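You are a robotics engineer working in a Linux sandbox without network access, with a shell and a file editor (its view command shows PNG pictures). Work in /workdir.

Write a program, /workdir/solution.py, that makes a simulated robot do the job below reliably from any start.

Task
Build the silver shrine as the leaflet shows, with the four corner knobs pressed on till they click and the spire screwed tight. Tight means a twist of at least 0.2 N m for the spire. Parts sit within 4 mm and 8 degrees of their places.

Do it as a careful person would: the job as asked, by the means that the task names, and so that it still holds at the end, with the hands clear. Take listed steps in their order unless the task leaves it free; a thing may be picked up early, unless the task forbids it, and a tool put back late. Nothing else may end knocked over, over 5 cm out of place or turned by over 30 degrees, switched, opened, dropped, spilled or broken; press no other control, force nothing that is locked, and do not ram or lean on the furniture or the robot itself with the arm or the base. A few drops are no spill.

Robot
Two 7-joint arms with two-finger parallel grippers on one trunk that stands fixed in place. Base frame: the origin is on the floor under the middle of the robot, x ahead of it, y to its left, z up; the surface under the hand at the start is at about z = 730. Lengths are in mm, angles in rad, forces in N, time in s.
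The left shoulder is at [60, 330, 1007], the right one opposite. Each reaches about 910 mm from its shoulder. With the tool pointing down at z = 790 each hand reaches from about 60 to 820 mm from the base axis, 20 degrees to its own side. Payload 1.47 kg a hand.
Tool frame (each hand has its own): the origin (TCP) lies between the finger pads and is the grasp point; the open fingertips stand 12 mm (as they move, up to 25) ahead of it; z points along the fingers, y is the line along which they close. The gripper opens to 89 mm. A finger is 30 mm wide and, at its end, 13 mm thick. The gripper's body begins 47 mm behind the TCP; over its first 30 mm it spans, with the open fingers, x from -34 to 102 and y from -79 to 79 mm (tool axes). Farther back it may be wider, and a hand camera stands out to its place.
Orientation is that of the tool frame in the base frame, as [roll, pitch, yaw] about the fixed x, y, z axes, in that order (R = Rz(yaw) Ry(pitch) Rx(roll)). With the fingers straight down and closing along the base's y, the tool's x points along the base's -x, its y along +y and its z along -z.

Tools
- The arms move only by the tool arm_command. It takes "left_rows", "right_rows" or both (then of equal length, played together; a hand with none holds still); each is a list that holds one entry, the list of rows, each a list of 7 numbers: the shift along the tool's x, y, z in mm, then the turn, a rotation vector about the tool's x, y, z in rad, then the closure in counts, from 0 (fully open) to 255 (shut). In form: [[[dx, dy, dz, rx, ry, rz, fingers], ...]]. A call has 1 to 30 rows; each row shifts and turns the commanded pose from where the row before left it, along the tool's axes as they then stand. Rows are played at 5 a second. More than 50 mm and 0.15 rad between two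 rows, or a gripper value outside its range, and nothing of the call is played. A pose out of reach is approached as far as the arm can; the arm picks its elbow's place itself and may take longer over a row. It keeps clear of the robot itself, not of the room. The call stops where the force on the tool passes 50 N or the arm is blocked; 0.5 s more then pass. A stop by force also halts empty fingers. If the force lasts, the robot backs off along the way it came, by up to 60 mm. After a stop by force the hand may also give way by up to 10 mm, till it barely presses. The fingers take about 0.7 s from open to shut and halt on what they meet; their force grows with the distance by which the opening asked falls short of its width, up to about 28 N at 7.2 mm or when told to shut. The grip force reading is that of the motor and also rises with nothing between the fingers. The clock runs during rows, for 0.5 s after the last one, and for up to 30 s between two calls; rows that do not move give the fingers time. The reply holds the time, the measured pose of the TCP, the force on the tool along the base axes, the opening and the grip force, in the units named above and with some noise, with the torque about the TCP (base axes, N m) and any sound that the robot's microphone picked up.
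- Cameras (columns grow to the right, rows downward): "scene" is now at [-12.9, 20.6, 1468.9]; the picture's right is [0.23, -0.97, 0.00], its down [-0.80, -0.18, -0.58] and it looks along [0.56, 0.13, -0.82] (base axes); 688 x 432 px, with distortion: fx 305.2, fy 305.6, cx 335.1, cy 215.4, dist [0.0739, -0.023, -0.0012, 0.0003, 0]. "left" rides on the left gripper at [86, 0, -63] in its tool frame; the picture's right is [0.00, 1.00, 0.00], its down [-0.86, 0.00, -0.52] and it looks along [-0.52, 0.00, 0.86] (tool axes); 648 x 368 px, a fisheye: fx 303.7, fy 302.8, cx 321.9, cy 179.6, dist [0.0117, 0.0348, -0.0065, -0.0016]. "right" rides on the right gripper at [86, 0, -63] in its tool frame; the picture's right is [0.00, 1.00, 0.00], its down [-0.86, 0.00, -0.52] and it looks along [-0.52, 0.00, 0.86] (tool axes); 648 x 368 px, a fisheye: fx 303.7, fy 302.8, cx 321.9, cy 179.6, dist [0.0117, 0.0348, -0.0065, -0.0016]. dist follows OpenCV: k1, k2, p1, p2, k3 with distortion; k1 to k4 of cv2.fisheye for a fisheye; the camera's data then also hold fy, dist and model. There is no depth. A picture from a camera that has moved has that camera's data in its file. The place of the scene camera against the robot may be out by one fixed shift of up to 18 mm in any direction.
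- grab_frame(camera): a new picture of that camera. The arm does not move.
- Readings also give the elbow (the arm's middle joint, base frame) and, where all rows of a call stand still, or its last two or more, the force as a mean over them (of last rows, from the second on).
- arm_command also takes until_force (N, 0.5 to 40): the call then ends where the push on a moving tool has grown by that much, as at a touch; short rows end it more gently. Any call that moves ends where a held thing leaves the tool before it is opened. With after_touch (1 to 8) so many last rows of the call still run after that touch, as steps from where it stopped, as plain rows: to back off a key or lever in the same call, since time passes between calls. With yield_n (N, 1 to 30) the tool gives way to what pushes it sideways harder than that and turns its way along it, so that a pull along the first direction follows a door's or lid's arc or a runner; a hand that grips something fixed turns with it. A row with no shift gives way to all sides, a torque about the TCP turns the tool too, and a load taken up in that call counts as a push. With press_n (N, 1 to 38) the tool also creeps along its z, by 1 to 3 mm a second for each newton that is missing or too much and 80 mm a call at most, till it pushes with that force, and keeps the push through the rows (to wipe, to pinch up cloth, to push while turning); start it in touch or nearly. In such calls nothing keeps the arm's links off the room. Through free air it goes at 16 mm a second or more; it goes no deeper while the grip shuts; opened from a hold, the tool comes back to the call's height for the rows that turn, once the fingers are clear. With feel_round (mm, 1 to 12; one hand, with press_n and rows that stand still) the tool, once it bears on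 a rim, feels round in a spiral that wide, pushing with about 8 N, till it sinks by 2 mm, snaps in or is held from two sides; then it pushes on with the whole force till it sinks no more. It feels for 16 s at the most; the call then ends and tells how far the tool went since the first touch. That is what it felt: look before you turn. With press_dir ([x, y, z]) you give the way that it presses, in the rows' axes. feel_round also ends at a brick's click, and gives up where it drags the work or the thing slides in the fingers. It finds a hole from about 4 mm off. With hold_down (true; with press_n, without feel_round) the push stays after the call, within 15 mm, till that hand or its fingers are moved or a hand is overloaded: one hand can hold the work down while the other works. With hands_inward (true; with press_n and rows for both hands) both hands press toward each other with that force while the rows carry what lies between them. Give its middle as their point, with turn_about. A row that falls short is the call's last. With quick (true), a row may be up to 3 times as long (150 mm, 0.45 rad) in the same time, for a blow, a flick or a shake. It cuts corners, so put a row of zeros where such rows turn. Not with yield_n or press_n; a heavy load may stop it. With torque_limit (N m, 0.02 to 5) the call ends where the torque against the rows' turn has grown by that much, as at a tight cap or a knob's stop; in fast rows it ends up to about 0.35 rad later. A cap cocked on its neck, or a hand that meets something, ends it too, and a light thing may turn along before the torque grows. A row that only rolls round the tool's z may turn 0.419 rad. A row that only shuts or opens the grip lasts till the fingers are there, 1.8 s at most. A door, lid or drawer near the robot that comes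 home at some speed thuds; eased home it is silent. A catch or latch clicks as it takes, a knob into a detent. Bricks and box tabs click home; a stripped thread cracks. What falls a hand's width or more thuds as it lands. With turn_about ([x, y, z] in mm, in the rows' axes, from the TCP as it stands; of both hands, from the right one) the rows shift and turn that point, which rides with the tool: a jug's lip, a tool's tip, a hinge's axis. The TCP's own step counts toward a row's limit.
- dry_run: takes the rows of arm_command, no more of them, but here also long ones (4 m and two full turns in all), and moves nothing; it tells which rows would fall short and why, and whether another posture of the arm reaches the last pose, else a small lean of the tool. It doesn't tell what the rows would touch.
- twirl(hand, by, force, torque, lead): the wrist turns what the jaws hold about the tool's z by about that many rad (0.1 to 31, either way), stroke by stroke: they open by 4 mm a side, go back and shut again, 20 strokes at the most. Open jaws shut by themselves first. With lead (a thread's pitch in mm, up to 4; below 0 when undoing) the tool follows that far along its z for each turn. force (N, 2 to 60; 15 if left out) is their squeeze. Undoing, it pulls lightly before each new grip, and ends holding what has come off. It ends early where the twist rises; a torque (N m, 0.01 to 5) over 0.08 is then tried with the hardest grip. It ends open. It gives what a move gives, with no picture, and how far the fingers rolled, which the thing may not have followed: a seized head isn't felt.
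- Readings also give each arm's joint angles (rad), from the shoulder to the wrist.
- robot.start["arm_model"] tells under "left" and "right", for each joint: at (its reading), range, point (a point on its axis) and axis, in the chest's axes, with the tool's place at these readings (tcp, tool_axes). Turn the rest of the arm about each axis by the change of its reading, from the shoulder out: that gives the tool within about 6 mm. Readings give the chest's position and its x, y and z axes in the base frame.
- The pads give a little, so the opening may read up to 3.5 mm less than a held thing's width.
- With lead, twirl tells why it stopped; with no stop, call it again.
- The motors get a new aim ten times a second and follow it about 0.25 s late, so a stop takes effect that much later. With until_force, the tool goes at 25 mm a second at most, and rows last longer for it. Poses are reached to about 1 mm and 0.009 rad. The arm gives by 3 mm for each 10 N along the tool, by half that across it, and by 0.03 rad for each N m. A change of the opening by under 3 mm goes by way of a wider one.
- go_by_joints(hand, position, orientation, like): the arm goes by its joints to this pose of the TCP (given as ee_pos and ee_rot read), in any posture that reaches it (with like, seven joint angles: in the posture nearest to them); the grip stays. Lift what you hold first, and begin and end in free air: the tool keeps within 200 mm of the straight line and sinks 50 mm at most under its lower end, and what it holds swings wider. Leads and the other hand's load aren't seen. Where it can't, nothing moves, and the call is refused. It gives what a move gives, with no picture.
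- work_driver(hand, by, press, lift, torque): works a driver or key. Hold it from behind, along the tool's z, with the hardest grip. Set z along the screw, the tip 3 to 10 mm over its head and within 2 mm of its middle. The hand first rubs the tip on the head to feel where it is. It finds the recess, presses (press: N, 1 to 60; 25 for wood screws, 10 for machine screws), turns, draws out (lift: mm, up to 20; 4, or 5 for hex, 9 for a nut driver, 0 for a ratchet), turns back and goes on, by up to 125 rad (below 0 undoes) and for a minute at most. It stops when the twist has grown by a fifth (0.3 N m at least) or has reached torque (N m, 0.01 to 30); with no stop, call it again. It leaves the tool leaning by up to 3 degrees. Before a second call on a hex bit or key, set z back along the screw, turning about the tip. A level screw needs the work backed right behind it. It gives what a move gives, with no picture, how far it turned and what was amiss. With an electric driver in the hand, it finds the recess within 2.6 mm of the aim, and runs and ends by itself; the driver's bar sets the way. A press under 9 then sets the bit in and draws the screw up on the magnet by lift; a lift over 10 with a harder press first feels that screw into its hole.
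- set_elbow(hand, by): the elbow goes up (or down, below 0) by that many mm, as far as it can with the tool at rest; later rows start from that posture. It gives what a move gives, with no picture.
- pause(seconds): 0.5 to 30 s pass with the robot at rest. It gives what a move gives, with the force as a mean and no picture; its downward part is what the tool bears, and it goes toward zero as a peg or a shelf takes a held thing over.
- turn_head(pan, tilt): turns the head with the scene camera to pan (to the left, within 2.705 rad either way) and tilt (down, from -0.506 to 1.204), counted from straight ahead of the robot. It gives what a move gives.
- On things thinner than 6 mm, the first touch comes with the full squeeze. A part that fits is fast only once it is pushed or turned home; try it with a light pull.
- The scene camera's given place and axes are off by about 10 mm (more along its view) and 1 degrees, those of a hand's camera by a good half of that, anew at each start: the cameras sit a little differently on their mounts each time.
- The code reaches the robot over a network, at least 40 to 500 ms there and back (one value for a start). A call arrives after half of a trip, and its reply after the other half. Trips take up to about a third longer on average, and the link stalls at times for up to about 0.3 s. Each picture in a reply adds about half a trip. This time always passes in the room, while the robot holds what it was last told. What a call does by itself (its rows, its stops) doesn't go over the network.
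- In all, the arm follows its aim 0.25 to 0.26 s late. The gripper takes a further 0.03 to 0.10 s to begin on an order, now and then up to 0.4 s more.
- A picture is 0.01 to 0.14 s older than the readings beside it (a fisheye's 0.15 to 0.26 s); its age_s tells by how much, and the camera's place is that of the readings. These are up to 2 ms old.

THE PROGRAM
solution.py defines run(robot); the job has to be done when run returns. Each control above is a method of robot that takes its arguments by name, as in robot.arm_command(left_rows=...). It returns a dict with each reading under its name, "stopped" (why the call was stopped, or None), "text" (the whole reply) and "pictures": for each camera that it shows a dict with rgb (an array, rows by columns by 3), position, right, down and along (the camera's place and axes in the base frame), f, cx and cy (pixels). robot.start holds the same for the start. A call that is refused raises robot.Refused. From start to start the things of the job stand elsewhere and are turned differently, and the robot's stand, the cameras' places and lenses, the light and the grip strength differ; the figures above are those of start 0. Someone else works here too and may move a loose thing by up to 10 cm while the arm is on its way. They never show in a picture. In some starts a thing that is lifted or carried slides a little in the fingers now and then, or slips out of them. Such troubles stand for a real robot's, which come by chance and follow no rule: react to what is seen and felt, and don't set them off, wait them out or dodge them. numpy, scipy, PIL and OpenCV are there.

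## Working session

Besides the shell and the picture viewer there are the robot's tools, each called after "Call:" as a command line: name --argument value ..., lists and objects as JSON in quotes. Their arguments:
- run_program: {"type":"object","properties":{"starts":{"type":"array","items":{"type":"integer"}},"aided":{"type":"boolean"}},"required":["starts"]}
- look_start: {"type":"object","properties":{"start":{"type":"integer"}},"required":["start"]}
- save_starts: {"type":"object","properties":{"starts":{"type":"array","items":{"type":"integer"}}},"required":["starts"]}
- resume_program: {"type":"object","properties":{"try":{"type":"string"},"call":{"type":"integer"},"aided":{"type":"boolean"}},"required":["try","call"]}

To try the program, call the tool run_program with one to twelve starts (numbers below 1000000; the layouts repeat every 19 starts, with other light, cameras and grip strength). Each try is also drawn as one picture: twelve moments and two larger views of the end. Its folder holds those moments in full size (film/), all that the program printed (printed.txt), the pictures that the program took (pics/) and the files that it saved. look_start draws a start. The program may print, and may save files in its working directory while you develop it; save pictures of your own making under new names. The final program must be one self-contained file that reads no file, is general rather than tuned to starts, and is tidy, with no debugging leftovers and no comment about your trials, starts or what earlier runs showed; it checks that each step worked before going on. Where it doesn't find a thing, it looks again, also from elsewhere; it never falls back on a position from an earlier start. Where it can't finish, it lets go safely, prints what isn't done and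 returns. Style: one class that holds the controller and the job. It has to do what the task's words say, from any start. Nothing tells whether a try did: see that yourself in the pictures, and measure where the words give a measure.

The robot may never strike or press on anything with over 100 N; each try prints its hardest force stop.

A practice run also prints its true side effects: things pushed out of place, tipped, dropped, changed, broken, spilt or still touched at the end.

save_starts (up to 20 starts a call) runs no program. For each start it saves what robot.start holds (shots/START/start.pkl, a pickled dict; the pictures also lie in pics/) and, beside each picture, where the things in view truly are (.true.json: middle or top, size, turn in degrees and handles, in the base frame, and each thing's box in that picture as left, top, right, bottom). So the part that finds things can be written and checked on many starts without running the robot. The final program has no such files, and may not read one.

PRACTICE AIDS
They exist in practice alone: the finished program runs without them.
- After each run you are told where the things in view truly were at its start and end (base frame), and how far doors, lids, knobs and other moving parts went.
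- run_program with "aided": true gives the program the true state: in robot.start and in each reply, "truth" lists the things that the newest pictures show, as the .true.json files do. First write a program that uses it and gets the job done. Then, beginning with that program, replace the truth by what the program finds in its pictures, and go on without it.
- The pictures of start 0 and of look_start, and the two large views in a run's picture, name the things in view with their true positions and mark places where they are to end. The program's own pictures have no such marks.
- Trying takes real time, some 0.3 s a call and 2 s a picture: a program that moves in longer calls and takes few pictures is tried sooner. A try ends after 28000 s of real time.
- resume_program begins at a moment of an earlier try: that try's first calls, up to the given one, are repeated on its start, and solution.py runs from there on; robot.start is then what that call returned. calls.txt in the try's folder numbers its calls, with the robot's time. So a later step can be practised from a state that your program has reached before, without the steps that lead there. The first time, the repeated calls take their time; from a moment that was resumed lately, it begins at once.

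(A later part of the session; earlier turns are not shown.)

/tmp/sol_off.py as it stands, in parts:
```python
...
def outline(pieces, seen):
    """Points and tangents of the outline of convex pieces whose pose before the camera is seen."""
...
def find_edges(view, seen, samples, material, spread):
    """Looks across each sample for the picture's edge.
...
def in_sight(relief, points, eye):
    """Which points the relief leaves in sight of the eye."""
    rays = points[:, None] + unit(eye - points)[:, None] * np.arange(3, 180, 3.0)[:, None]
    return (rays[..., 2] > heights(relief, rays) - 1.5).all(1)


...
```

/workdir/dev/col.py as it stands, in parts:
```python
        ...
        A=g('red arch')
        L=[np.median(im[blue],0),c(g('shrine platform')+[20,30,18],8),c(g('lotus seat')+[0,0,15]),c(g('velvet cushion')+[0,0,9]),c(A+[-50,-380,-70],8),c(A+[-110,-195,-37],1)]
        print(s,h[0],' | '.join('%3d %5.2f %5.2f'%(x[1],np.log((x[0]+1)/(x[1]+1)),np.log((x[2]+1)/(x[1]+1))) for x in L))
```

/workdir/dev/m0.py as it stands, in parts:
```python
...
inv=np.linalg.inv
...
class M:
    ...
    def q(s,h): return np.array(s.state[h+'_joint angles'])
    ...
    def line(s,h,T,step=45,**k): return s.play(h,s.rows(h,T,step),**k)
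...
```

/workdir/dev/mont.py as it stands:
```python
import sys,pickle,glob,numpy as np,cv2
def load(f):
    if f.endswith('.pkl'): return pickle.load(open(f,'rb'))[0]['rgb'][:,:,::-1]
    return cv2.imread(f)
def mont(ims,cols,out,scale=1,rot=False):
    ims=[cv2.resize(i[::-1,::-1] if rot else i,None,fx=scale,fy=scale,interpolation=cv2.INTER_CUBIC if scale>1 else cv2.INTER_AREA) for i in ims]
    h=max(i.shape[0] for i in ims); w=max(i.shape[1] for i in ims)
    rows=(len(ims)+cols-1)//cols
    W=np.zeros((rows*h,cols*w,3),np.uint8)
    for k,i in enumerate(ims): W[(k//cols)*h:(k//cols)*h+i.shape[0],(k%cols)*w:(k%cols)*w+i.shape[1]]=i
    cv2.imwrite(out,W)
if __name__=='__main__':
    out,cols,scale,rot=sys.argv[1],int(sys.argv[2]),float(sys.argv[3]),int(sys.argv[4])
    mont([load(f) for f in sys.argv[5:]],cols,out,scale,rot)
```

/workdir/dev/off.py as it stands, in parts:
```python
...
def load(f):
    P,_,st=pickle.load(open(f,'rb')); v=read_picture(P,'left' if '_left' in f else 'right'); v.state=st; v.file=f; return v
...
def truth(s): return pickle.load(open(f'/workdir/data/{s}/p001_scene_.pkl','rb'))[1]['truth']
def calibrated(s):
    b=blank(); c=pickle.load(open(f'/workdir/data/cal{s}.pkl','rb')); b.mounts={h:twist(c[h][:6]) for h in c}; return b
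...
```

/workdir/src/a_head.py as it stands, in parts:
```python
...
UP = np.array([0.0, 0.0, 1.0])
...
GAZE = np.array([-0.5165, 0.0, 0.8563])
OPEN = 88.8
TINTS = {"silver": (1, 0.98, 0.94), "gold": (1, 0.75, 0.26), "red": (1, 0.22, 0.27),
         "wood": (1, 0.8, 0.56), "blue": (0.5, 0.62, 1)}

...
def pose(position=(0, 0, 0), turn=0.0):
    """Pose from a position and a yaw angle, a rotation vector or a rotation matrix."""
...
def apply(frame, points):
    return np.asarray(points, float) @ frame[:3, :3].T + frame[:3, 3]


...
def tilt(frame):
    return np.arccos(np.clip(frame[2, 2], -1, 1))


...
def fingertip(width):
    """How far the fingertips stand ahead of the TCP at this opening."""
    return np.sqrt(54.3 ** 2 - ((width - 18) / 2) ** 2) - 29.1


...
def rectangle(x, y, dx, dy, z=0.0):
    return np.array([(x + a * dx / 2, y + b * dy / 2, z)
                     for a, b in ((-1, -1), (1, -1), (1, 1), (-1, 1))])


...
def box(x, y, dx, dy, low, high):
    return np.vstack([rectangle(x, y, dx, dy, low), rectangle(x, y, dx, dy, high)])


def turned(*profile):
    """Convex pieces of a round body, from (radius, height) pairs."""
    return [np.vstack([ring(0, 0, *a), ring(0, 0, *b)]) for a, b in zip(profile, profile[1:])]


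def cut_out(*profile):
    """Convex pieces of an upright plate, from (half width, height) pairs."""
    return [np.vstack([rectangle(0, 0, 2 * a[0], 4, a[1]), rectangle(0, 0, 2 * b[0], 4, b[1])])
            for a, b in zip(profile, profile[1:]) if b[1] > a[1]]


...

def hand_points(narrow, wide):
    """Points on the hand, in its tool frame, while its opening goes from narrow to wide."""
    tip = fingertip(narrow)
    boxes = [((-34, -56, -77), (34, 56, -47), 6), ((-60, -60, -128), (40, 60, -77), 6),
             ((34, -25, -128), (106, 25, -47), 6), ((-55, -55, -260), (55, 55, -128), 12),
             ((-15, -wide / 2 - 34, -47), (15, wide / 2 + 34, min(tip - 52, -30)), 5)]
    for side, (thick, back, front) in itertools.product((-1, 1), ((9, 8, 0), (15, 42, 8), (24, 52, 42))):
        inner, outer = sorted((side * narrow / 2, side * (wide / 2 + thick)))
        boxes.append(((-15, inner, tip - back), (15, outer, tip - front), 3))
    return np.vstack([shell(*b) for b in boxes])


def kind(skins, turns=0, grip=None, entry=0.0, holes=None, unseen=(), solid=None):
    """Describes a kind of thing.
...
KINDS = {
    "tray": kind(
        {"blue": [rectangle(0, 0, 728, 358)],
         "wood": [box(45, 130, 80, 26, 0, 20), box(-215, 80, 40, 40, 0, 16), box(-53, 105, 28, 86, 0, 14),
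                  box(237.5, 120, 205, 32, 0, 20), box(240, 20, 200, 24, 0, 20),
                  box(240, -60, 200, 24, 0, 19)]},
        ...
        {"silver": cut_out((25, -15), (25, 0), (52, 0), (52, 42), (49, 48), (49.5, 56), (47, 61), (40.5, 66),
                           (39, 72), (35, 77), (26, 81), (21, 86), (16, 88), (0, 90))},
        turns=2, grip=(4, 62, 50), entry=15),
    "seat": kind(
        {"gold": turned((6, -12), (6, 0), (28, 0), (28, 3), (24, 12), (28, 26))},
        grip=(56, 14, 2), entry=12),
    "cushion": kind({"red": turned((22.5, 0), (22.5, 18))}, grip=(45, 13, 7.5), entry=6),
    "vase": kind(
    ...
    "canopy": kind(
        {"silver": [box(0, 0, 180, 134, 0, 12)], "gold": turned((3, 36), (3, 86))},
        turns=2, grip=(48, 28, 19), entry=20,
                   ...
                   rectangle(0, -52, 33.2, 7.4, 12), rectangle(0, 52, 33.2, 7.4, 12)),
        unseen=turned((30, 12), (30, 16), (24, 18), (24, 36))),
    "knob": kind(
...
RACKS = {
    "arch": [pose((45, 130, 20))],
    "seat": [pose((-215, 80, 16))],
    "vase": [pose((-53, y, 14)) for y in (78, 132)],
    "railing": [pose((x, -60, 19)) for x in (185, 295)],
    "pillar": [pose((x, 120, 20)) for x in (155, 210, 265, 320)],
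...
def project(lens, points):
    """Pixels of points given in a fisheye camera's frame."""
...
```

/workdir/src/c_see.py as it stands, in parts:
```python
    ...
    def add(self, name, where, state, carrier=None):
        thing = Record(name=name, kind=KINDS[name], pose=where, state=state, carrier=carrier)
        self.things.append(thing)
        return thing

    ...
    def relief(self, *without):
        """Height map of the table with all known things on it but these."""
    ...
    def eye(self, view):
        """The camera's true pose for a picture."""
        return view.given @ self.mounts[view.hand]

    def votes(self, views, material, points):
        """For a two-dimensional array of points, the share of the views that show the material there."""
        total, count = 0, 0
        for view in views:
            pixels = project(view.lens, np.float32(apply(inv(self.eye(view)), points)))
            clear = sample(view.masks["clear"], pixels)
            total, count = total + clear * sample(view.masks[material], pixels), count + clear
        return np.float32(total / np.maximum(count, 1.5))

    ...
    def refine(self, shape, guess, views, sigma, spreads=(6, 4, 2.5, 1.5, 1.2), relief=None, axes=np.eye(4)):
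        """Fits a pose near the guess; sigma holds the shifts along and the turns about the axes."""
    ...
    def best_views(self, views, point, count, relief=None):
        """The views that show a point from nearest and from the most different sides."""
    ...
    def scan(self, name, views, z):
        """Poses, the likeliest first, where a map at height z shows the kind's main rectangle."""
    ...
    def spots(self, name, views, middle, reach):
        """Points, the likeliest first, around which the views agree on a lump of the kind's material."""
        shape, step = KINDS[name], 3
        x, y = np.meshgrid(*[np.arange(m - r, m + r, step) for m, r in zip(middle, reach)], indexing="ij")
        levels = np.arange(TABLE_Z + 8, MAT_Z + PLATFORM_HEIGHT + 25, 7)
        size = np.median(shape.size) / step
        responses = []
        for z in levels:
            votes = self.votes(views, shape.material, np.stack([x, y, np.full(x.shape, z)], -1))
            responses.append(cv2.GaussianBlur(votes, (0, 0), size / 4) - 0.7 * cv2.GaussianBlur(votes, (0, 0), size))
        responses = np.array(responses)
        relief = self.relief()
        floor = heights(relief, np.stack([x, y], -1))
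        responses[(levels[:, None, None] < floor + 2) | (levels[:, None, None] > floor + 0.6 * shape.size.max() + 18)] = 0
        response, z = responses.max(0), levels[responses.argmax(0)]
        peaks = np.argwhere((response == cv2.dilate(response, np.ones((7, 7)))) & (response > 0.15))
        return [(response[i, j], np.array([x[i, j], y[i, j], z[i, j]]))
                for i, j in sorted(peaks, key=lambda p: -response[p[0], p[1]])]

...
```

View /tmp/c.png

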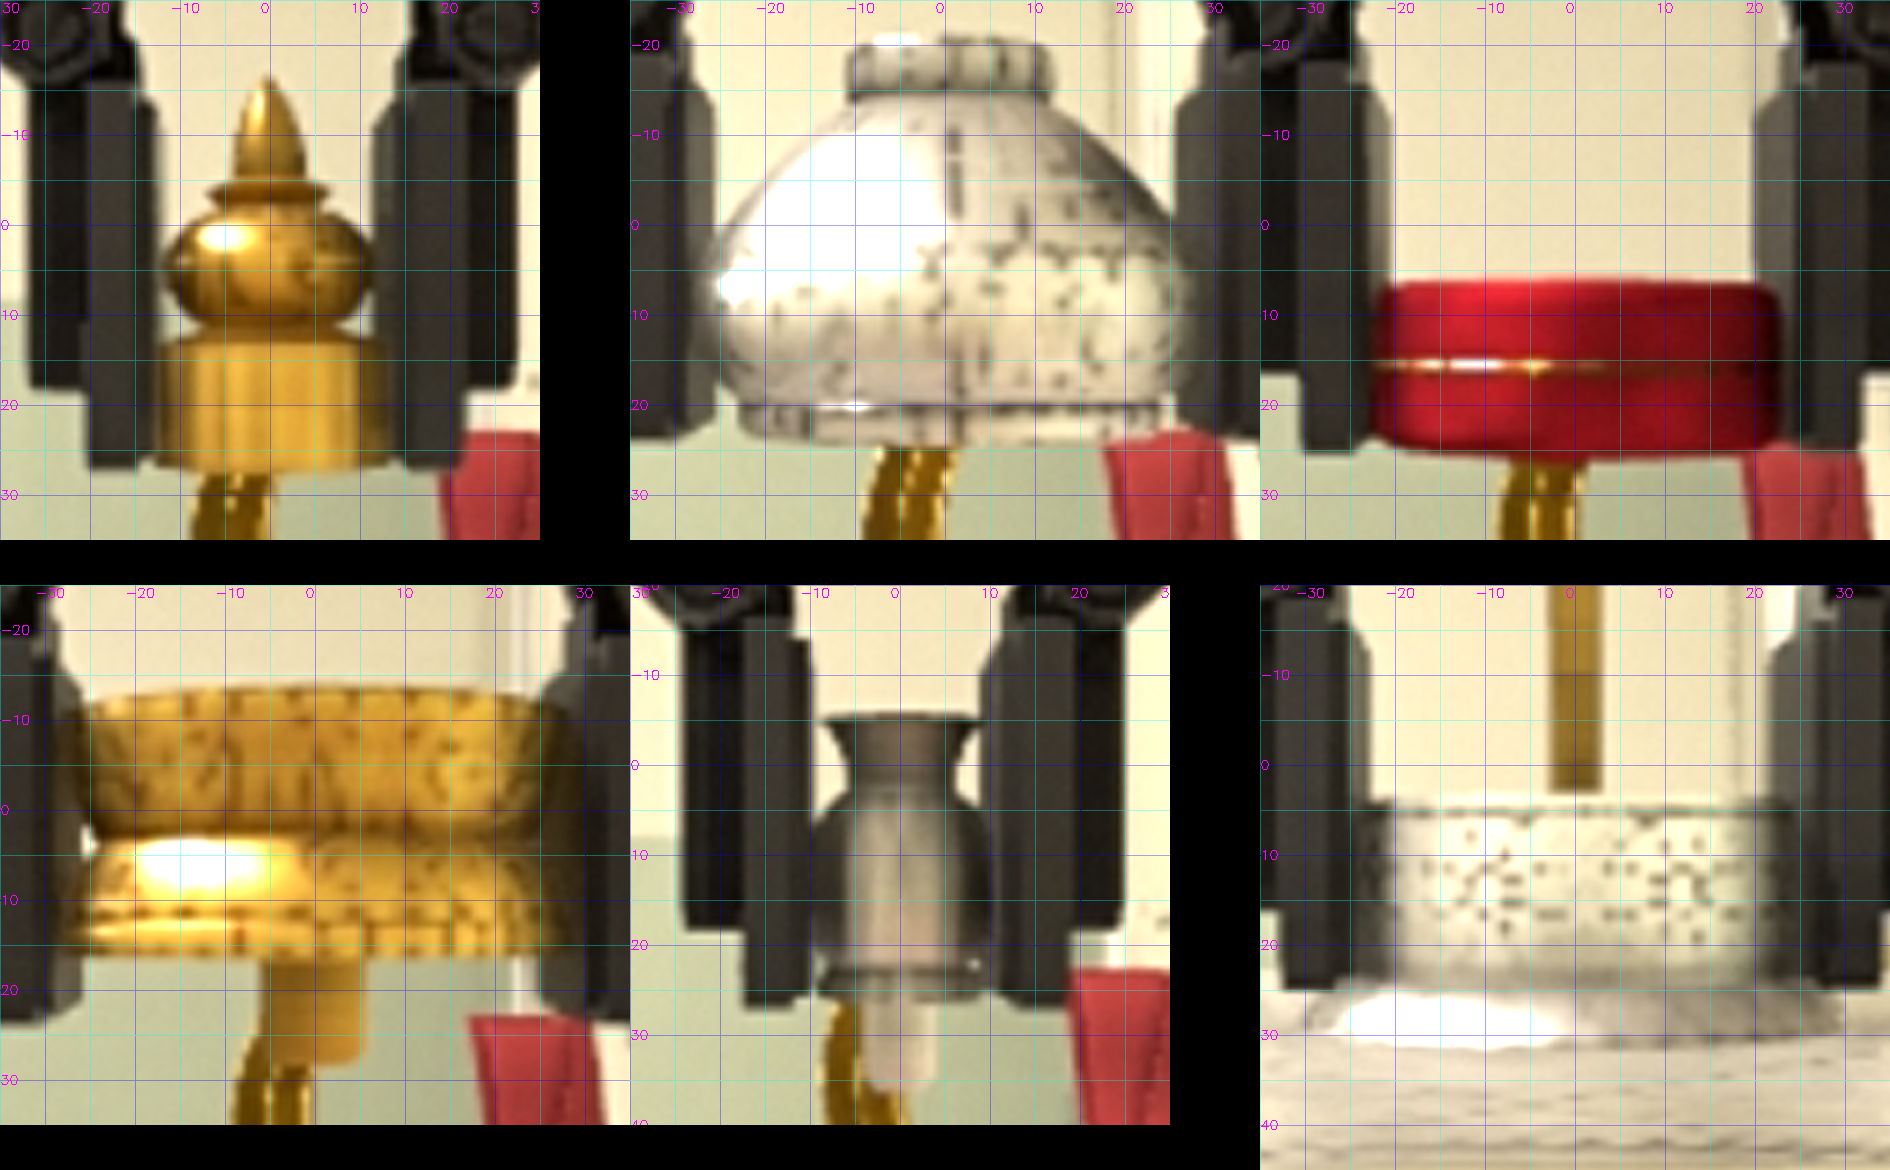

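```bash
cd /workdir/src; python3 - <<'E'
s=open('a_head.py').read()
s=s.replace('''def hand_points(narrow, wide):''','''def finger_pieces(width):
    """The fingers and their links, in the tool frame."""
    tip = fingertip(width)
    return [box(0, side * (width + thick) / 2, 30, thick, tip - back, tip - front)
            for side in (-1, 1) for thick, back, front in FINGER]


def hand_points(narrow, wide):''')
s=s.replace('''itertools.product((-1, 1), ((9, 8, 0), (15, 42, 8), (24, 52, 42))):''','''itertools.product((-1, 1), FINGER):''')
s=s.replace('''OPEN = 88.8
''','''OPEN = 88.8
FINGER = ((9, 8, 0), (15, 42, 8), (24, 52, 42))  # thickness, from and to how far behind the tip
''')
s=s.replace('''        {"silver": [box(0, 0, 180, 134, 0, 12)], "gold"''','''        {"silver": [rectangle(0, 0, 180, 134, 12)], "gold"''')
s=s.replace('''unseen=turned((30, 12), (30, 16), (24, 18), (24, 36))),''','''unseen=[box(0, 0, 180, 134, 0, 12)] + turned((30, 12), (24, 18), (24, 36))),''')
s=s.replace('''turned((22.5, 0), (22.5, 18))''','''turned((19.5, 0), (22.5, 4), (22.5, 14), (19.5, 18))''')
s=s.replace('''(28, 0), (28, 3), (24, 12), (28, 26))''','''(26, 0), (26, 3), (23.5, 12.5), (26.5, 17), (28, 26))''')
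open('a_head.py','w').write(s)
s=open('c_see.py').read()
s=s.replace('''    def votes(self''','''    def masked(self, view, pieces, grow):
        """A copy of a view in which these pieces, given in the base frame, count as not seen."""
        cover, before = np.zeros(view.rgb.shape[:2], np.uint8), inv(self.eye(view))
        for piece in pieces:
            points = apply(before, (piece[:, None] + piece[None, ::max(1, len(piece) // 8)]).reshape(-1, 3) / 2)
            points = np.vstack([points, apply(before, piece)])
            if points[:, 2].max() > 0:
                cv2.fillConvexPoly(cover, cv2.convexHull(np.int32(project(view.lens, points))), 255)
        clear = np.minimum(view.masks["clear"], 255 - cv2.dilate(cover, np.ones((2 * grow + 1,) * 2)))
        return Record(**{**vars(view), "masks": {**view.masks, "clear": clear}})

    def votes(self''')
s=s.replace('''        size = np.median(shape.size) / step
''','''        size = np.median(shape.size) / step
        known = [apply(t.pose, piece) for t in self.things if t.state not in ("held", "lost")
                 for piece in t.kind.skins.get(shape.material, [])]
        views = [self.masked(view, known, 3) for view in views]
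''')
open('c_see.py','w').write(s)
s=open('a_head.py').read()
s=s.replace('''                           (39, 72), (35, 77), (26, 81), (21, 86), (16, 88), (0, 90))},''','''                           (39, 72), (35, 77), (26, 81), (21, 86), (16, 88), (0, 90)),
         "red": cut_out((48, 3), (48, 42), (45, 58), (34, 73), (15, 84))},''')
open('a_head.py','w').write(s)
E
cd ../dev; cat >> off.py <<'E'
def tcp(st,h): return pose(st[h+'_ee_pos'],Rotation.from_euler('xyz',st[h+'_ee_rot']).as_matrix())
def fingers(b,v): return b.masked(v,[apply(tcp(v.state,v.hand),p) for p in finger_pieces(v.state[v.hand+'_width'])],4)
def setup(s):
    b=calibrated(s); S=[fingers(b,v) for v in views(s,'survey')]; V=S+[fingers(b,v) for v in views(s,'cal')]; tr=truth(s)
    P=[t for t in tr if t['name']=='shrine platform'][0]; Tp=pose(P['centre'],np.radians(P['yaw']))@pose((0,11,18))
    A=[t for t in tr if t['name']=='red arch'][0]; Tt=pose((*A['centre'][:2],745),np.radians(A['yaw']))@pose((-45,-130,0))
    b.add('platform',Tp,'loose')
    f=b.refine(KINDS['tray'],Tt,S,(5,5,.1,.001,.001,.02),relief=b.relief()); tray=b.add('tray',f.pose,'fixed')
    for n,L in RACKS.items():
        for T in L: b.add(n,tray.pose@T,'racked',tray)
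    R=b.relief()
    F=[b.refine(KINDS['leaflet'],tray.pose@pose((x,225,-15)),V,(30,15,.1,.01,.01,.06),(20,12,8,5,3,2),R,tray.pose) for x in (-60,20)]
    f=max(F,key=lambda f:f.score); b.add('leaflet',f.pose,'fixed'); b.note='leaflet %s %s'%((inv(tray.pose)@f.pose)[:3,3],['%.2f'%f.score for f in F])
    return b,S,V,tr,tray,Tp,Tt
E
cat > t2.py <<'E'
from off import *
ims=[]; out={}
for s in map(int,sys.argv[1:]):
    t0=time.time(); b,S,V,tr,tray,Tp,Tt=setup(s); R=b.relief()
    F=[b.refine(KINDS['canopy'],g,b.best_views(V,g[:3,3]+15*UP,6),(10,10,3,.05,.05,.08),(16,10,6,4,2.5,1.5,1.2),R) for g in b.scan('canopy',V,757) if norm((g-Tp)[:2,3])>80]
    F.sort(key=lambda f:-f.score); C=[t for t in tr if t['name']=='canopy']
    print(s,b.note,'canopy',['%.2f'%f.score for f in F],F[0].pose[:3,3],'%.1f'%np.degrees(tilt(F[0].pose)),[(t['centre'],t['tilt']) for t in C])
    b.add('canopy',F[0].pose,'loose'); R=b.relief()
    for name,tn in (('cushion','velvet cushion'),('dome','shrine dome'),('knob','')):
        sp=b.spots(name,V,tray.pose[:2,3]+(20,-30),(240,440)); line=[]
        for resp,p in sp[:7 if name=='knob' else 2]:
            W=b.best_views(V,p+5*UP,6,R); r=[]
            for n in ([name] if name!='knob' else ['knob','spire']):
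                f=b.refine(KINDS[n],pose(p-KINDS[n].middle),W,(5,5,8,.15,.15,.01),(8,6,4,3,2,1.5,1.2),R) if W else None
                if f: r.append((f,n))
            if not r: continue
            f,n=max(r,key=lambda a:a[0].score)
            line.append('%s r%.2f s%s %s t%d'%(n[:2],resp,'/'.join('%.2f'%a[0].score for a in r),str(np.round(f.pose[:3,3]).astype(int).tolist()).replace(' ',''),np.degrees(tilt(f.pose))))
            out.setdefault(s,[]).append((n,f.pose,f.score))
        print('   ',' | '.join(line),[(t['centre'],t['tilt']) for t in tr if t['name']==tn] or '')
    pickle.dump(out[s]+[(t.name,t.pose,1) for t in b.things],open(f'/workdir/data/det{s}.pkl','wb'))
E
export OMP_NUM_THREADS=1 OPENBLAS_NUM_THREADS=1; python3 t2.py $(seq 0 9) > /tmp/o1 & sleep 1; python3 t2.py $(seq 10 18) > /tmp/o2; wait; cat /tmp/o1 /tmp/o2
```

```text
0 leaflet [ -0.04 225.6  -12.64] ['0.31', '0.31'] canopy ['0.34', '0.20'] [412.24 387.75 744.69] 0.2 [([414.0, 387.0, 788.0], 0)]
    cu r0.81 s0.66 [645,273,745] t6 | cu r0.42 s0.66 [645,273,745] t6 [([645.0, 272.0, 754.0], 0)]
    do r0.69 s0.35 [637,512,744] t10 | do r0.66 s0.02 [277,331,724] t3 [([639.0, 512.0, 766.0], 0)]
    sp r0.70 s0.19/0.29 [617,436,744] t3 | kn r0.62 s0.29/0.21 [326,-109,742] t1 | kn r0.57 s0.26/0.13 [564,46,742] t3 | kn r0.53 s0.29/0.26 [613,28,742] t2 | kn r0.38 s0.15/0.14 [577,377,776] t3 | kn r0.20 s0.27/0.23 [650,-97,736] t5 
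1 leaflet [ 34.14 217.92 -11.98] ['0.17', '0.30'] canopy ['0.30', '0.09', '0.05'] [418.53 439.04 745.31] 0.6 [([418.0, 439.0, 788.0], 0)]
    cu r0.81 s0.68 [591,279,745] t7 [([588.0, 278.0, 754.0], 0)]
    do r0.69 s0.18 [502,586,709] t14 | do r0.66 s0.39 [675,484,746] t1 [([675.0, 484.0, 766.0], 0)]
    kn r0.77 s0.25/0.24 [305,-243,727] t5 | kn r0.72 s0.37/0.23 [382,-255,730] t2 | sp r0.71 s0.20/0.33 [553,543,732] t1 | kn r0.56 s0.32/0.16 [412,-193,740] t8 | kn r0.37 s0.33/0.22 [666,-149,744] t3 | kn r0.22 s0.09/0.05 [686,-174,721] t1 | kn r0.15 s0.07/0.05 [750,280,762] t1 
2 leaflet [ 18.78 213.2  -12.78] ['0.37', '0.37'] canopy ['0.33', '0.13'] [323.7  326.51 744.61] 0.3 [([323.0, 327.0, 788.0], 0)]
    cu r0.80 s0.71 [577,381,745] t6 [([575.0, 380.0, 754.0], 0)]
    do r0.74 s0.54 [556,301,747] t2 | do r0.64 s0.07 [191,468,719] t4 [([555.0, 301.0, 766.0], 0)]
    kn r0.73 s0.30/0.30 [548,219,752] t2 | kn r0.72 s0.40/0.21 [446,-364,730] t3 | kn r0.66 s0.32/0.17 [472,-297,742] t2 | kn r0.64 s0.41/0.21 [222,-125,744] t1 | kn r0.62 s0.32/0.25 [303,-343,723] t5 | kn r0.19 s0.07/0.05 [426,-280,782] t1 | kn r0.16 s0.09/0.07 [335,-273,777] t2 
3 leaflet [ 60.49 214.95 -12.79] ['0.17', '0.33'] canopy ['0.22', '0.09'] [309.88 283.09 743.63] 0.2 [([310.0, 283.0, 788.0], 0)]
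    cu r0.76 s0.56 [584,272,740] t31 [([589.0, 271.0, 749.0], 36)]
    do r0.67 s0.39 [462,325,746] t1 | do r0.59 s0.10 [379,435,710] t5 [([463.0, 324.0, 766.0], 0)]
    sp r0.67 s0.20/0.24 [573,123,744] t3 | kn r0.64 s0.31/0.18 [396,-248,743] t5 | kn r0.59 s0.20/0.09 [472,-21,745] t2 | kn r0.53 s0.24/0.09 [223,-47,743] t6 | kn r0.39 s0.28/0.15 [568,-291,741] t2 
4 leaflet [ 53.7  232.02 -12.45] ['0.13', '0.18'] canopy ['0.21', '0.09', '0.06'] [827.59 527.45 746.31] 7.9 [([349.0, 348.0, 788.0], 0)]
    cu r0.81 s0.66 [589,371,745] t5 [([589.0, 370.0, 754.0], 0)]
    do r0.80 s0.14 [697,-250,734] t14 | do r0.67 s0.03 [225,-143,732] t8 [([513.0, 366.0, 766.0], 0)]
    sp r0.72 s0.21/0.27 [618,197,745] t2 | kn r0.63 s0.31/0.18 [426,-349,728] t4 | kn r0.59 s0.24/0.12 [525,-164,743] t1 | kn r0.55 s0.13/0.13 [317,-129,739] t10 | kn r0.48 s0.21/0.14 [285,-52,742] t3 
5 leaflet [ -7.46 209.98 -12.8 ] ['0.31', '0.30'] canopy ['0.27'] [429.22 218.23 745.08] 0.2 [([431.0, 218.0, 788.0], 0)]
    cu r0.81 s0.61 [589,66,746] t6 [([589.0, 65.0, 754.0], 0)]
    do r0.71 s0.49 [640,270,745] t2 | do r0.66 s0.06 [282,183,730] t2 [([640.0, 271.0, 766.0], 0)]
    kn r0.77 s0.26/0.20 [312,-457,724] t9 | kn r0.65 s0.24/0.19 [394,-421,737] t7 | kn r0.64 s0.28/0.17 [486,-353,740] t6 | sp r0.60 s0.21/0.23 [676,8,746] t2 | kn r0.57 s0.18/0.14 [352,-260,738] t7 
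6 leaflet [109.31 232.98 -12.74] ['0.14', '0.33'] canopy ['0.32', '0.08'] [302.84 360.48 744.17] 0.2 [([303.0, 360.0, 788.0], 0)]
    cu r0.80 s0.58 [470,76,745] t4 [([470.0, 76.0, 754.0], 0)]
    do r0.71 s0.52 [549,414,745] t2 | do r0.64 s0.13 [412,538,708] t9 [([550.0, 413.0, 766.0], 0)]
    kn r0.74 s0.34/0.23 [251,-308,730] t2 | kn r0.71 s0.33/0.26 [310,-288,723] t4 | sp r0.67 s0.20/0.25 [212,227,744] t3 | kn r0.65 s0.28/0.17 [445,-58,744] t3 | kn r0.63 s0.22/0.14 [382,-77,738] t9 | kn r0.30 s0.12/0.06 [260,-256,770] t4 | sp r0.22 s0.07/0.08 [422,-49,766] t13 
7 leaflet [ -0.41 214.37 -12.95] ['0.21', '0.21'] canopy ['0.27'] [462.66 220.83 745.37] 0.5 [([464.0, 221.0, 788.0], 0)]
    cu r0.81 s0.63 [638,78,744] t3 [([637.0, 77.0, 754.0], 0)]
    do r0.66 s0.43 [617,287,747] t4 | do r0.65 s0.08 [333,-214,727] t3 [([619.0, 286.0, 766.0], 0)]
    kn r0.61 s0.21/0.13 [370,-374,737] t8 | kn r0.58 s0.24/0.18 [691,-443,723] t5 | kn r0.57 s0.20/0.17 [385,-323,738] t8 | kn r0.53 s0.22/0.13 [373,-86,743] t3 | sp r0.52 s0.19/0.24 [728,-34,745] t3 | kn r0.15 s0.05/0.03 [642,-379,774] t0 
8 leaflet [ 24.14 221.51 -12.53] ['0.14', '0.23'] canopy ['0.34'] [484.66 278.7  745.22] 0.1 [([484.0, 278.0, 788.0], 0)]
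    cu r0.81 s0.63 [714,291,744] t8 [([711.0, 289.0, 754.0], 0)]
    do r0.67 s0.37 [580,419,747] t0 | do r0.65 s0.04 [331,293,724] t4 [([579.0, 418.0, 766.0], 0)]
    kn r0.71 s0.27/0.21 [614,-345,726] t1 | sp r0.71 s0.19/0.27 [683,437,731] t1 | kn r0.58 s0.23/0.10 [637,54,746] t1 | kn r0.54 s0.22/0.08 [400,-89,742] t2 | kn r0.53 s0.18/0.13 [522,-103,738] t2 
9 leaflet [ 15.41 213.8  -11.96] ['0.37', '0.37'] canopy ['0.32'] [390.37 332.64 744.48] 0.2 [([390.0, 332.0, 788.0], 0)]
    cu r0.81 s0.62 [537,37,745] t5 [([536.0, 37.0, 754.0], 0)]
    do r0.72 s0.35 [586,468,743] t33 | do r0.68 s0.11 [232,-151,730] t2 [([585.0, 478.0, 760.0], 38)]
    kn r0.61 s0.26/0.19 [277,-181,742] t4 | kn r0.59 s0.33/0.21 [294,-245,739] t8 | kn r0.58 s0.32/0.19 [412,-270,743] t1 | kn r0.57 s0.27/0.20 [338,-94,742] t2 | sp r0.52 s0.21/0.28 [627,131,745] t1 | kn r0.22 s0.08/0.02 [284,-280,720] t0 
10 leaflet [ 13.82 206.78 -12.15] ['0.34', '0.34'] canopy ['0.39', '0.07'] [390.96 342.26 744.39] 0.4 [([392.0, 342.0, 788.0], 0)]
    cu r0.79 s0.62 [652,370,735] t16 [([655.0, 368.0, 747.0], 25)]
    do r0.78 s0.55 [525,243,746] t2 | do r0.68 s0.07 [229,-143,742] t18 [([525.0, 242.0, 766.0], 0)]
    kn r0.72 s0.35/0.19 [306,-301,723] t6 | kn r0.64 s0.25/0.22 [403,-288,725] t0 | kn r0.64 s0.29/0.17 [506,-202,742] t2 | sp r0.54 s0.22/0.28 [625,126,745] t2 | kn r0.53 s0.35/0.19 [366,-291,730] t4 | kn r0.26 s0.13/0.06 [470,-170,772] t6 | kn r0.21 s0.08/0.05 [348,-226,773] t5 
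11 leaflet [  2.32 213.14 -12.85] ['0.29', '0.29'] canopy ['0.27', '0.22'] [437.97 245.74 744.58] 0.1 [([439.0, 246.0, 788.0], 0)]
    cu r0.81 s0.57 [679,262,743] t7 [([678.0, 261.0, 754.0], 0)]
    do r0.66 s0.03 [281,233,723] t5 | do r0.63 s0.34 [611,369,744] t3 [([612.0, 369.0, 766.0], 0)]
    sp r0.69 s0.14/0.25 [605,145,744] t2 | kn r0.68 s0.33/0.18 [550,-288,742] t1 | kn r0.61 s0.27/0.15 [589,-55,745] t1 | kn r0.59 s0.30/0.20 [563,-230,742] t1 | kn r0.56 s0.11/0.11 [589,-106,726] t0 | kn r0.24 s0.12/0.10 [522,-257,766] t3 
12 leaflet [-36.72 227.09 -12.45] ['0.33', '0.33'] canopy ['0.28'] [399.05 225.3  744.48] 0.3 [([399.0, 226.0, 788.0], 0)]
    cu r0.81 s0.66 [587,110,745] t7 [([586.0, 110.0, 754.0], 0)]
    do r0.71 s0.48 [605,321,745] t2 | do r0.66 s0.06 [286,214,731] t5 [([606.0, 321.0, 766.0], 0)]
    sp r0.71 s0.20/0.26 [675,271,745] t2 | kn r0.67 s0.28/0.17 [479,-369,740] t5 | kn r0.64 s0.31/0.16 [561,-305,739] t9 | kn r0.60 s0.31/0.21 [472,-251,738] t7 | kn r0.58 s0.28/0.14 [591,-75,743] t2 | kn r0.19 s0.07/0.05 [516,-246,784] t8 | sp r0.18 s0.14/0.14 [598,204,771] t7 
13 leaflet [ 51.93 212.87 -12.51] ['0.15', '0.30'] canopy ['0.27', '0.11'] [322.53 318.86 744.19] 0.7 [([322.0, 319.0, 788.0], 0)]
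    cu r0.80 s0.61 [534,400,745] t6 [([533.0, 399.0, 754.0], 0)]
    do r0.74 s0.34 [591,312,743] t31 | do r0.62 s0.00 [184,461,716] t0 [([602.0, 312.0, 760.0], 37)]
    sp r0.69 s0.13/0.21 [478,-54,744] t5 | kn r0.68 s0.21/0.17 [283,-308,737] t5 | kn r0.50 s0.11/0.07 [298,-91,739] t3 | kn r0.42 s0.18/0.08 [241,110,740] t2 | kn r0.34 s0.22/0.16 [554,-288,742] t1 
14 leaflet [ -9.4  225.06 -12.05] ['0.29', '0.29'] canopy ['0.32'] [411.75 314.17 744.4 ] 0.1 [([412.0, 315.0, 788.0], 0)]
    cu r0.81 s0.69 [664,337,745] t6 [([664.0, 337.0, 754.0], 0)]
    do r0.70 s0.07 [542,529,721] t12 | do r0.69 s0.05 [280,-125,724] t4 [([535.0, 490.0, 759.0], 30)]
    sp r0.71 s0.22/0.27 [603,403,743] t4 | kn r0.61 s0.22/0.14 [330,-23,742] t3 | kn r0.60 s0.28/0.19 [478,-173,738] t8 | kn r0.58 s0.26/0.15 [482,-133,742] t3 | kn r0.52 s0.25/0.16 [561,196,743] t3 | kn r0.31 s0.16/0.13 [585,336,770] t1 
15 leaflet [-57.39 212.51 -12.21] ['0.38', '0.38'] canopy ['0.33', '0.13'] [304.24 311.32 744.94] 0.2 [([304.0, 311.0, 788.0], 0)]
    cu r0.81 s0.65 [538,231,745] t6 [([538.0, 230.0, 754.0], 0)]
    do r0.66 s0.57 [462,422,746] t0 | do r0.62 s0.18 [640,538,706] t13 [([462.0, 422.0, 766.0], 0)]
    sp r0.72 s0.17/0.26 [530,422,744] t1 | kn r0.64 s0.28/0.19 [387,-108,742] t1 | kn r0.60 s0.26/0.17 [386,-217,739] t6 | kn r0.58 s0.27/0.13 [276,-130,741] t5 | kn r0.54 s0.25/0.16 [223,-35,743] t5 
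16 leaflet [ 82.7  228.71 -13.55] ['0.11', '0.21'] canopy ['0.34', '0.07'] [466.37 248.23 744.94] 0.1 [([466.0, 248.0, 788.0], 0)]
    cu r0.81 s0.59 [597,-66,745] t6 [([596.0, -66.0, 754.0], 0)]
    do r0.68 s0.04 [330,-238,729] t4 | do r0.66 s0.52 [673,286,745] t0 [([673.0, 285.0, 766.0], 0)]
    kn r0.73 s0.25/0.22 [649,-434,721] t4 | kn r0.72 s0.27/0.24 [524,-466,721] t6 | sp r0.68 s0.19/0.25 [469,140,744] t2 | kn r0.57 s0.27/0.17 [528,-207,744] t4 | kn r0.56 s0.24/0.14 [620,-12,743] t3 | kn r0.15 s0.04/0.04 [490,-391,772] t1 | kn r0.15 s0.04/0.02 [477,-363,789] t1 
17 leaflet [  5.78 220.9  -12.42] ['0.23', '0.23'] canopy ['0.30'] [448.16 322.72 744.52] 0.1 [([448.0, 323.0, 788.0], 0)]
    cu r0.81 s0.70 [725,387,744] t7 [([724.0, 386.0, 754.0], 0)]
    do r0.68 s0.55 [644,368,745] t1 | do r0.67 s0.04 [331,-406,718] t1 [([643.0, 367.0, 766.0], 0)]
    kn r0.70 s0.27/0.21 [662,-352,723] t4 | sp r0.66 s0.27/0.28 [612,34,744] t6 | kn r0.60 s0.31/0.22 [739,-281,742] t3 | kn r0.55 s0.13/0.11 [446,-146,737] t4 | kn r0.54 s0.24/0.14 [449,-251,740] t5 
18 leaflet [-13.34 215.46 -12.4 ] ['0.23', '0.23'] canopy ['0.31', '0.27'] [450.99 297.72 744.43] 0.1 [([452.0, 298.0, 788.0], 0)]
    cu r0.80 s0.66 [706,112,745] t5 | cu r0.47 s0.66 [706,112,745] t6 [([706.0, 112.0, 754.0], 0)]
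    do r0.68 s0.04 [332,-212,729] t6 | do r0.66 s0.02 [333,285,722] t2 [([618.0, 353.0, 766.0], 0)]
    kn r0.69 s0.17/0.16 [740,262,729] t2 | kn r0.58 s0.26/0.13 [436,-340,739] t8 | kn r0.56 s0.19/0.11 [647,5,733] t3 | kn r0.54 s0.18/0.14 [526,-226,738] t5 | kn r0.53 s0.19/0.10 [382,-118,743] t2 | sp r0.27 s0.07/0.11 [439,-363,715] t5 
```

```bash
cd /workdir/dev; cat > learn.py <<'E'
from off import *
PROF={'knob':[(9,0),(9,11.5),(5.5,12.5),(8.2,17),(4.3,21.5),(0.3,30)],
'spire':[(13,0),(13,13),(7.5,14.5),(10.5,17),(11.5,21),(10.5,24),(7,27.5),(4,31),(3,37),(0.3,42.5)],
'cushion':[(19.5,0),(22.5,4),(22.5,14),(19.5,18)],
'dome':[(23.5,0),(23.5,3),(26.5,6),(28,12),(27,18),(24.5,23),(19,30),(11.5,36),(11.5,42)],
'seat':[(26,0),(26,3),(23.5,12.5),(26.5,17),(28,26)],
'vase':[(9,0),(9,3),(11,10),(11,12),(9.5,19),(6,23),(9,31)]}
name=sys.argv[1]; P=np.array(PROF[name],float); P0=P.copy(); mat=KINDS[name].material
inst=[]
for s in range(19):
    if s==4: continue
    det=pickle.load(open(f'/workdir/data/det{s}.pkl','rb')); b=calibrated(s); V=[fingers(b,v) for v in views(s,'cal')]
    Tt=[T for n,T,sc in det if n=='tray'][0]
    for n,T,sc in det:
        if sc==1 or (sc>.2 and n!=name): b.add(n,T,'x')
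    for n,T,sc in det:
        l=(inv(Tt)@T)[:3,3]
        if n==name and sc>.2 and abs(l[0])<350 and abs(l[1])<170 and (sc==1 or T[2,3]<752):
            T=pose((T[0,3],T[1,3],T[2,3] if sc==1 else 745)); R=b.relief(*[t for t in b.things if t.name==name])
            W=b.best_views(V,T[:3,3]+20*UP,6,R)
            if len(W)>=4:
                for w in W: w.masks={k:w.masks[k] for k in('clear',mat)}
                inst.append([b,W,T,R.astype(np.float16)])
    if len(inst)>24: break
print(name,len(inst)); sw=0
for it in range(5):
    shape=kind({mat:turned(*map(tuple,P))}); J=[];r=[];w=[];sc=[]
    for I in inst:
        b,W,T,R=I; f=b.refine(shape,T,W,(3,3,.1,.001,.001,.01),(3,2,1.5),R); T=I[2]=f.pose; sc.append(f.score)
        for v in W:
            seen=inv(b.eye(v))@T; E=outline(shape.skins[mat],seen); E=E[in_sight(R,apply(T,E[:,:3]),b.eye(v)[:3,3])]
            if not len(E): continue
            uv,n,off,st,vis=find_edges(v,seen,E,mat,1.5)
            rho=np.hypot(E[:,0],E[:,1]); q=np.c_[rho,E[:,2]]; d=P[1:]-P[:-1]
            u=np.clip(((q[:,None]-P[:-1])*d).sum(-1)/(d*d).sum(-1),0,1); k=norm(q[:,None]-P[:-1]-u[...,None]*d,axis=-1).argmin(1); i=np.arange(len(k)); u=u[i,k]
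            wt=np.zeros((len(k),len(P))); wt[i,k]=1-u; wt[i,k+1]=u
            g=lambda D:((project(v.lens,apply(seen,E[:,:3]+.01*D))-uv)*n).sum(1)*100
            j=np.c_[wt*g(np.c_[E[:,:2]/(rho[:,None]+1e-6),0*rho])[:,None],wt*g(UP)[:,None],np.ones(len(k))]
            J.append(j[vis]); r.append(off[vis]); w.append(st[vis])
    J,r,w=np.vstack(J),np.concatenate(r),np.concatenate(w); sig=np.r_[np.full(len(P),.15),np.full(len(P),.15),1]
    x=np.zeros(J.shape[1]); cur=np.r_[(P-P0).T.ravel(),0]
    for _ in range(5):
        W_=w/(1+((r-J@x)/.7)**2); x=np.linalg.solve(J.T@(J*W_[:,None])+np.diag(1/sig**2),J.T@(W_*r)-cur/sig**2)
    P+=x[:-1].reshape(2,-1).T; print('score %.3f swell %.2f'%(np.mean(sc),x[-1]),np.round(P,1).tolist())
E
export OMP_NUM_THREADS=1 OPENBLAS_NUM_THREADS=1; (for n in knob spire cushion; do python3 learn.py $n; done) > /tmp/o1 2>&1 & sleep 1; (for n in dome seat vase; do python3 learn.py $n; done) > /tmp/o2 2>&1; wait; cat /tmp/o1 /tmp/o2 | tr -d ' '
```

```text
knob26
score0.251swell-0.32[[8.8,-0.0],[9.0,11.6],[5.5,12.5],[8.1,17.0],[4.5,21.6],[0.3,30.0]]
score0.258swell-0.32[[8.8,-0.0],[9.0,11.5],[5.5,12.5],[8.1,17.0],[4.5,21.7],[0.3,30.0]]
score0.259swell-0.32[[8.8,-0.0],[9.0,11.5],[5.5,12.5],[8.1,17.0],[4.6,21.7],[0.3,30.0]]
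score0.258swell-0.32[[8.8,-0.0],[9.0,11.6],[5.5,12.5],[8.1,17.0],[4.6,21.7],[0.3,30.0]]
score0.260swell-0.32[[8.8,-0.0],[9.0,11.6],[5.5,12.5],[8.1,17.0],[4.6,21.7],[0.3,30.0]]
spire7
score0.291swell-0.45[[12.8,0.0],[12.9,13.0],[7.5,14.5],[10.5,17.0],[11.4,21.0],[10.4,24.0],[7.1,27.6],[4.1,31.0],[3.1,37.0],[0.3,42.5]]
score0.292swell-0.45[[12.8,0.0],[12.9,13.0],[7.5,14.5],[10.5,17.0],[11.4,21.0],[10.4,24.0],[7.1,27.6],[4.1,31.0],[3.1,37.0],[0.3,42.5]]
score0.292swell-0.45[[12.8,0.0],[12.9,13.0],[7.5,14.5],[10.5,17.0],[11.4,21.0],[10.4,24.0],[7.1,27.6],[4.1,31.0],[3.1,37.0],[0.3,42.5]]
score0.294swell-0.44[[12.8,0.0],[12.9,13.0],[7.5,14.5],[10.5,17.0],[11.4,21.0],[10.4,24.0],[7.1,27.6],[4.1,31.0],[3.1,37.0],[0.3,42.5]]
score0.294swell-0.44[[12.8,0.0],[12.9,13.0],[7.5,14.5],[10.5,17.0],[11.4,21.0],[10.4,24.0],[7.1,27.6],[4.1,31.0],[3.1,37.0],[0.3,42.5]]
cushion15
score0.623swell0.35[[19.8,-0.2],[22.3,3.2],[22.4,14.5],[19.6,18.1]]
score0.646swell0.35[[19.8,-0.2],[22.3,3.1],[22.4,14.6],[19.6,18.1]]
score0.649swell0.35[[19.7,-0.2],[22.3,3.1],[22.4,14.6],[19.6,18.1]]
score0.649swell0.36[[19.7,-0.2],[22.3,3.1],[22.4,14.6],[19.6,18.1]]
score0.650swell0.36[[19.7,-0.2],[22.3,3.1],[22.4,14.6],[19.6,18.1]]
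dome9
score0.377swell0.09[[23.2,0.3],[23.5,3.0],[26.6,6.1],[28.5,12.0],[27.3,18.1],[24.5,23.0],[18.9,29.9],[11.5,36.0],[11.2,41.8]]
score0.404swell0.08[[23.2,0.3],[23.5,3.0],[26.5,6.1],[28.6,12.0],[27.4,18.1],[24.5,23.0],[18.9,29.9],[11.5,36.0],[11.2,41.8]]
score0.407swell0.08[[23.2,0.3],[23.5,3.0],[26.5,6.1],[28.6,12.0],[27.4,18.1],[24.5,23.0],[18.9,29.9],[11.5,36.0],[11.2,41.8]]
score0.408swell0.08[[23.2,0.3],[23.5,3.0],[26.5,6.1],[28.6,12.0],[27.4,18.1],[24.5,23.0],[18.9,29.9],[11.5,36.0],[11.2,41.8]]
score0.408swell0.08[[23.2,0.3],[23.5,3.0],[26.5,6.1],[28.6,12.0],[27.4,18.1],[24.5,23.0],[18.9,29.9],[11.5,36.0],[11.2,41.8]]
seat18
score0.300swell0.13[[26.4,-0.1],[26.3,3.0],[23.5,12.5],[26.2,17.1],[27.9,25.9]]
score0.310swell0.15[[26.5,-0.2],[26.3,3.1],[23.5,12.5],[26.1,17.1],[27.8,25.8]]
score0.315swell0.18[[26.5,-0.2],[26.4,3.1],[23.5,12.5],[26.1,17.1],[27.8,25.7]]
score0.318swell0.19[[26.6,-0.2],[26.3,3.1],[23.5,12.5],[26.2,17.1],[27.8,25.7]]
score0.318swell0.20[[26.6,-0.3],[26.3,3.1],[23.5,12.5],[26.2,17.1],[27.8,25.7]]
vase26
score0.355swell0.26[[8.6,0.3],[8.9,3.0],[11.0,10.1],[11.2,12.2],[9.9,19.0],[6.0,23.0],[9.3,30.9]]
score0.384swell0.21[[8.4,0.4],[8.9,3.1],[11.0,10.1],[11.2,12.2],[10.0,19.0],[6.0,23.0],[9.4,31.0]]
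score0.392swell0.20[[8.4,0.4],[8.8,3.1],[10.9,10.1],[11.2,12.2],[10.0,19.0],[6.0,23.0],[9.5,31.1]]
score0.393swell0.20[[8.4,0.4],[8.8,3.1],[10.9,10.1],[11.2,12.2],[10.0,19.0],[6.0,23.0],[9.5,31.1]]
score0.394swell0.20[[8.4,0.4],[8.8,3.1],[10.9,10.1],[11.2,12.2],[10.1,19.0],[6.0,23.0],[9.5,31.1]]
```

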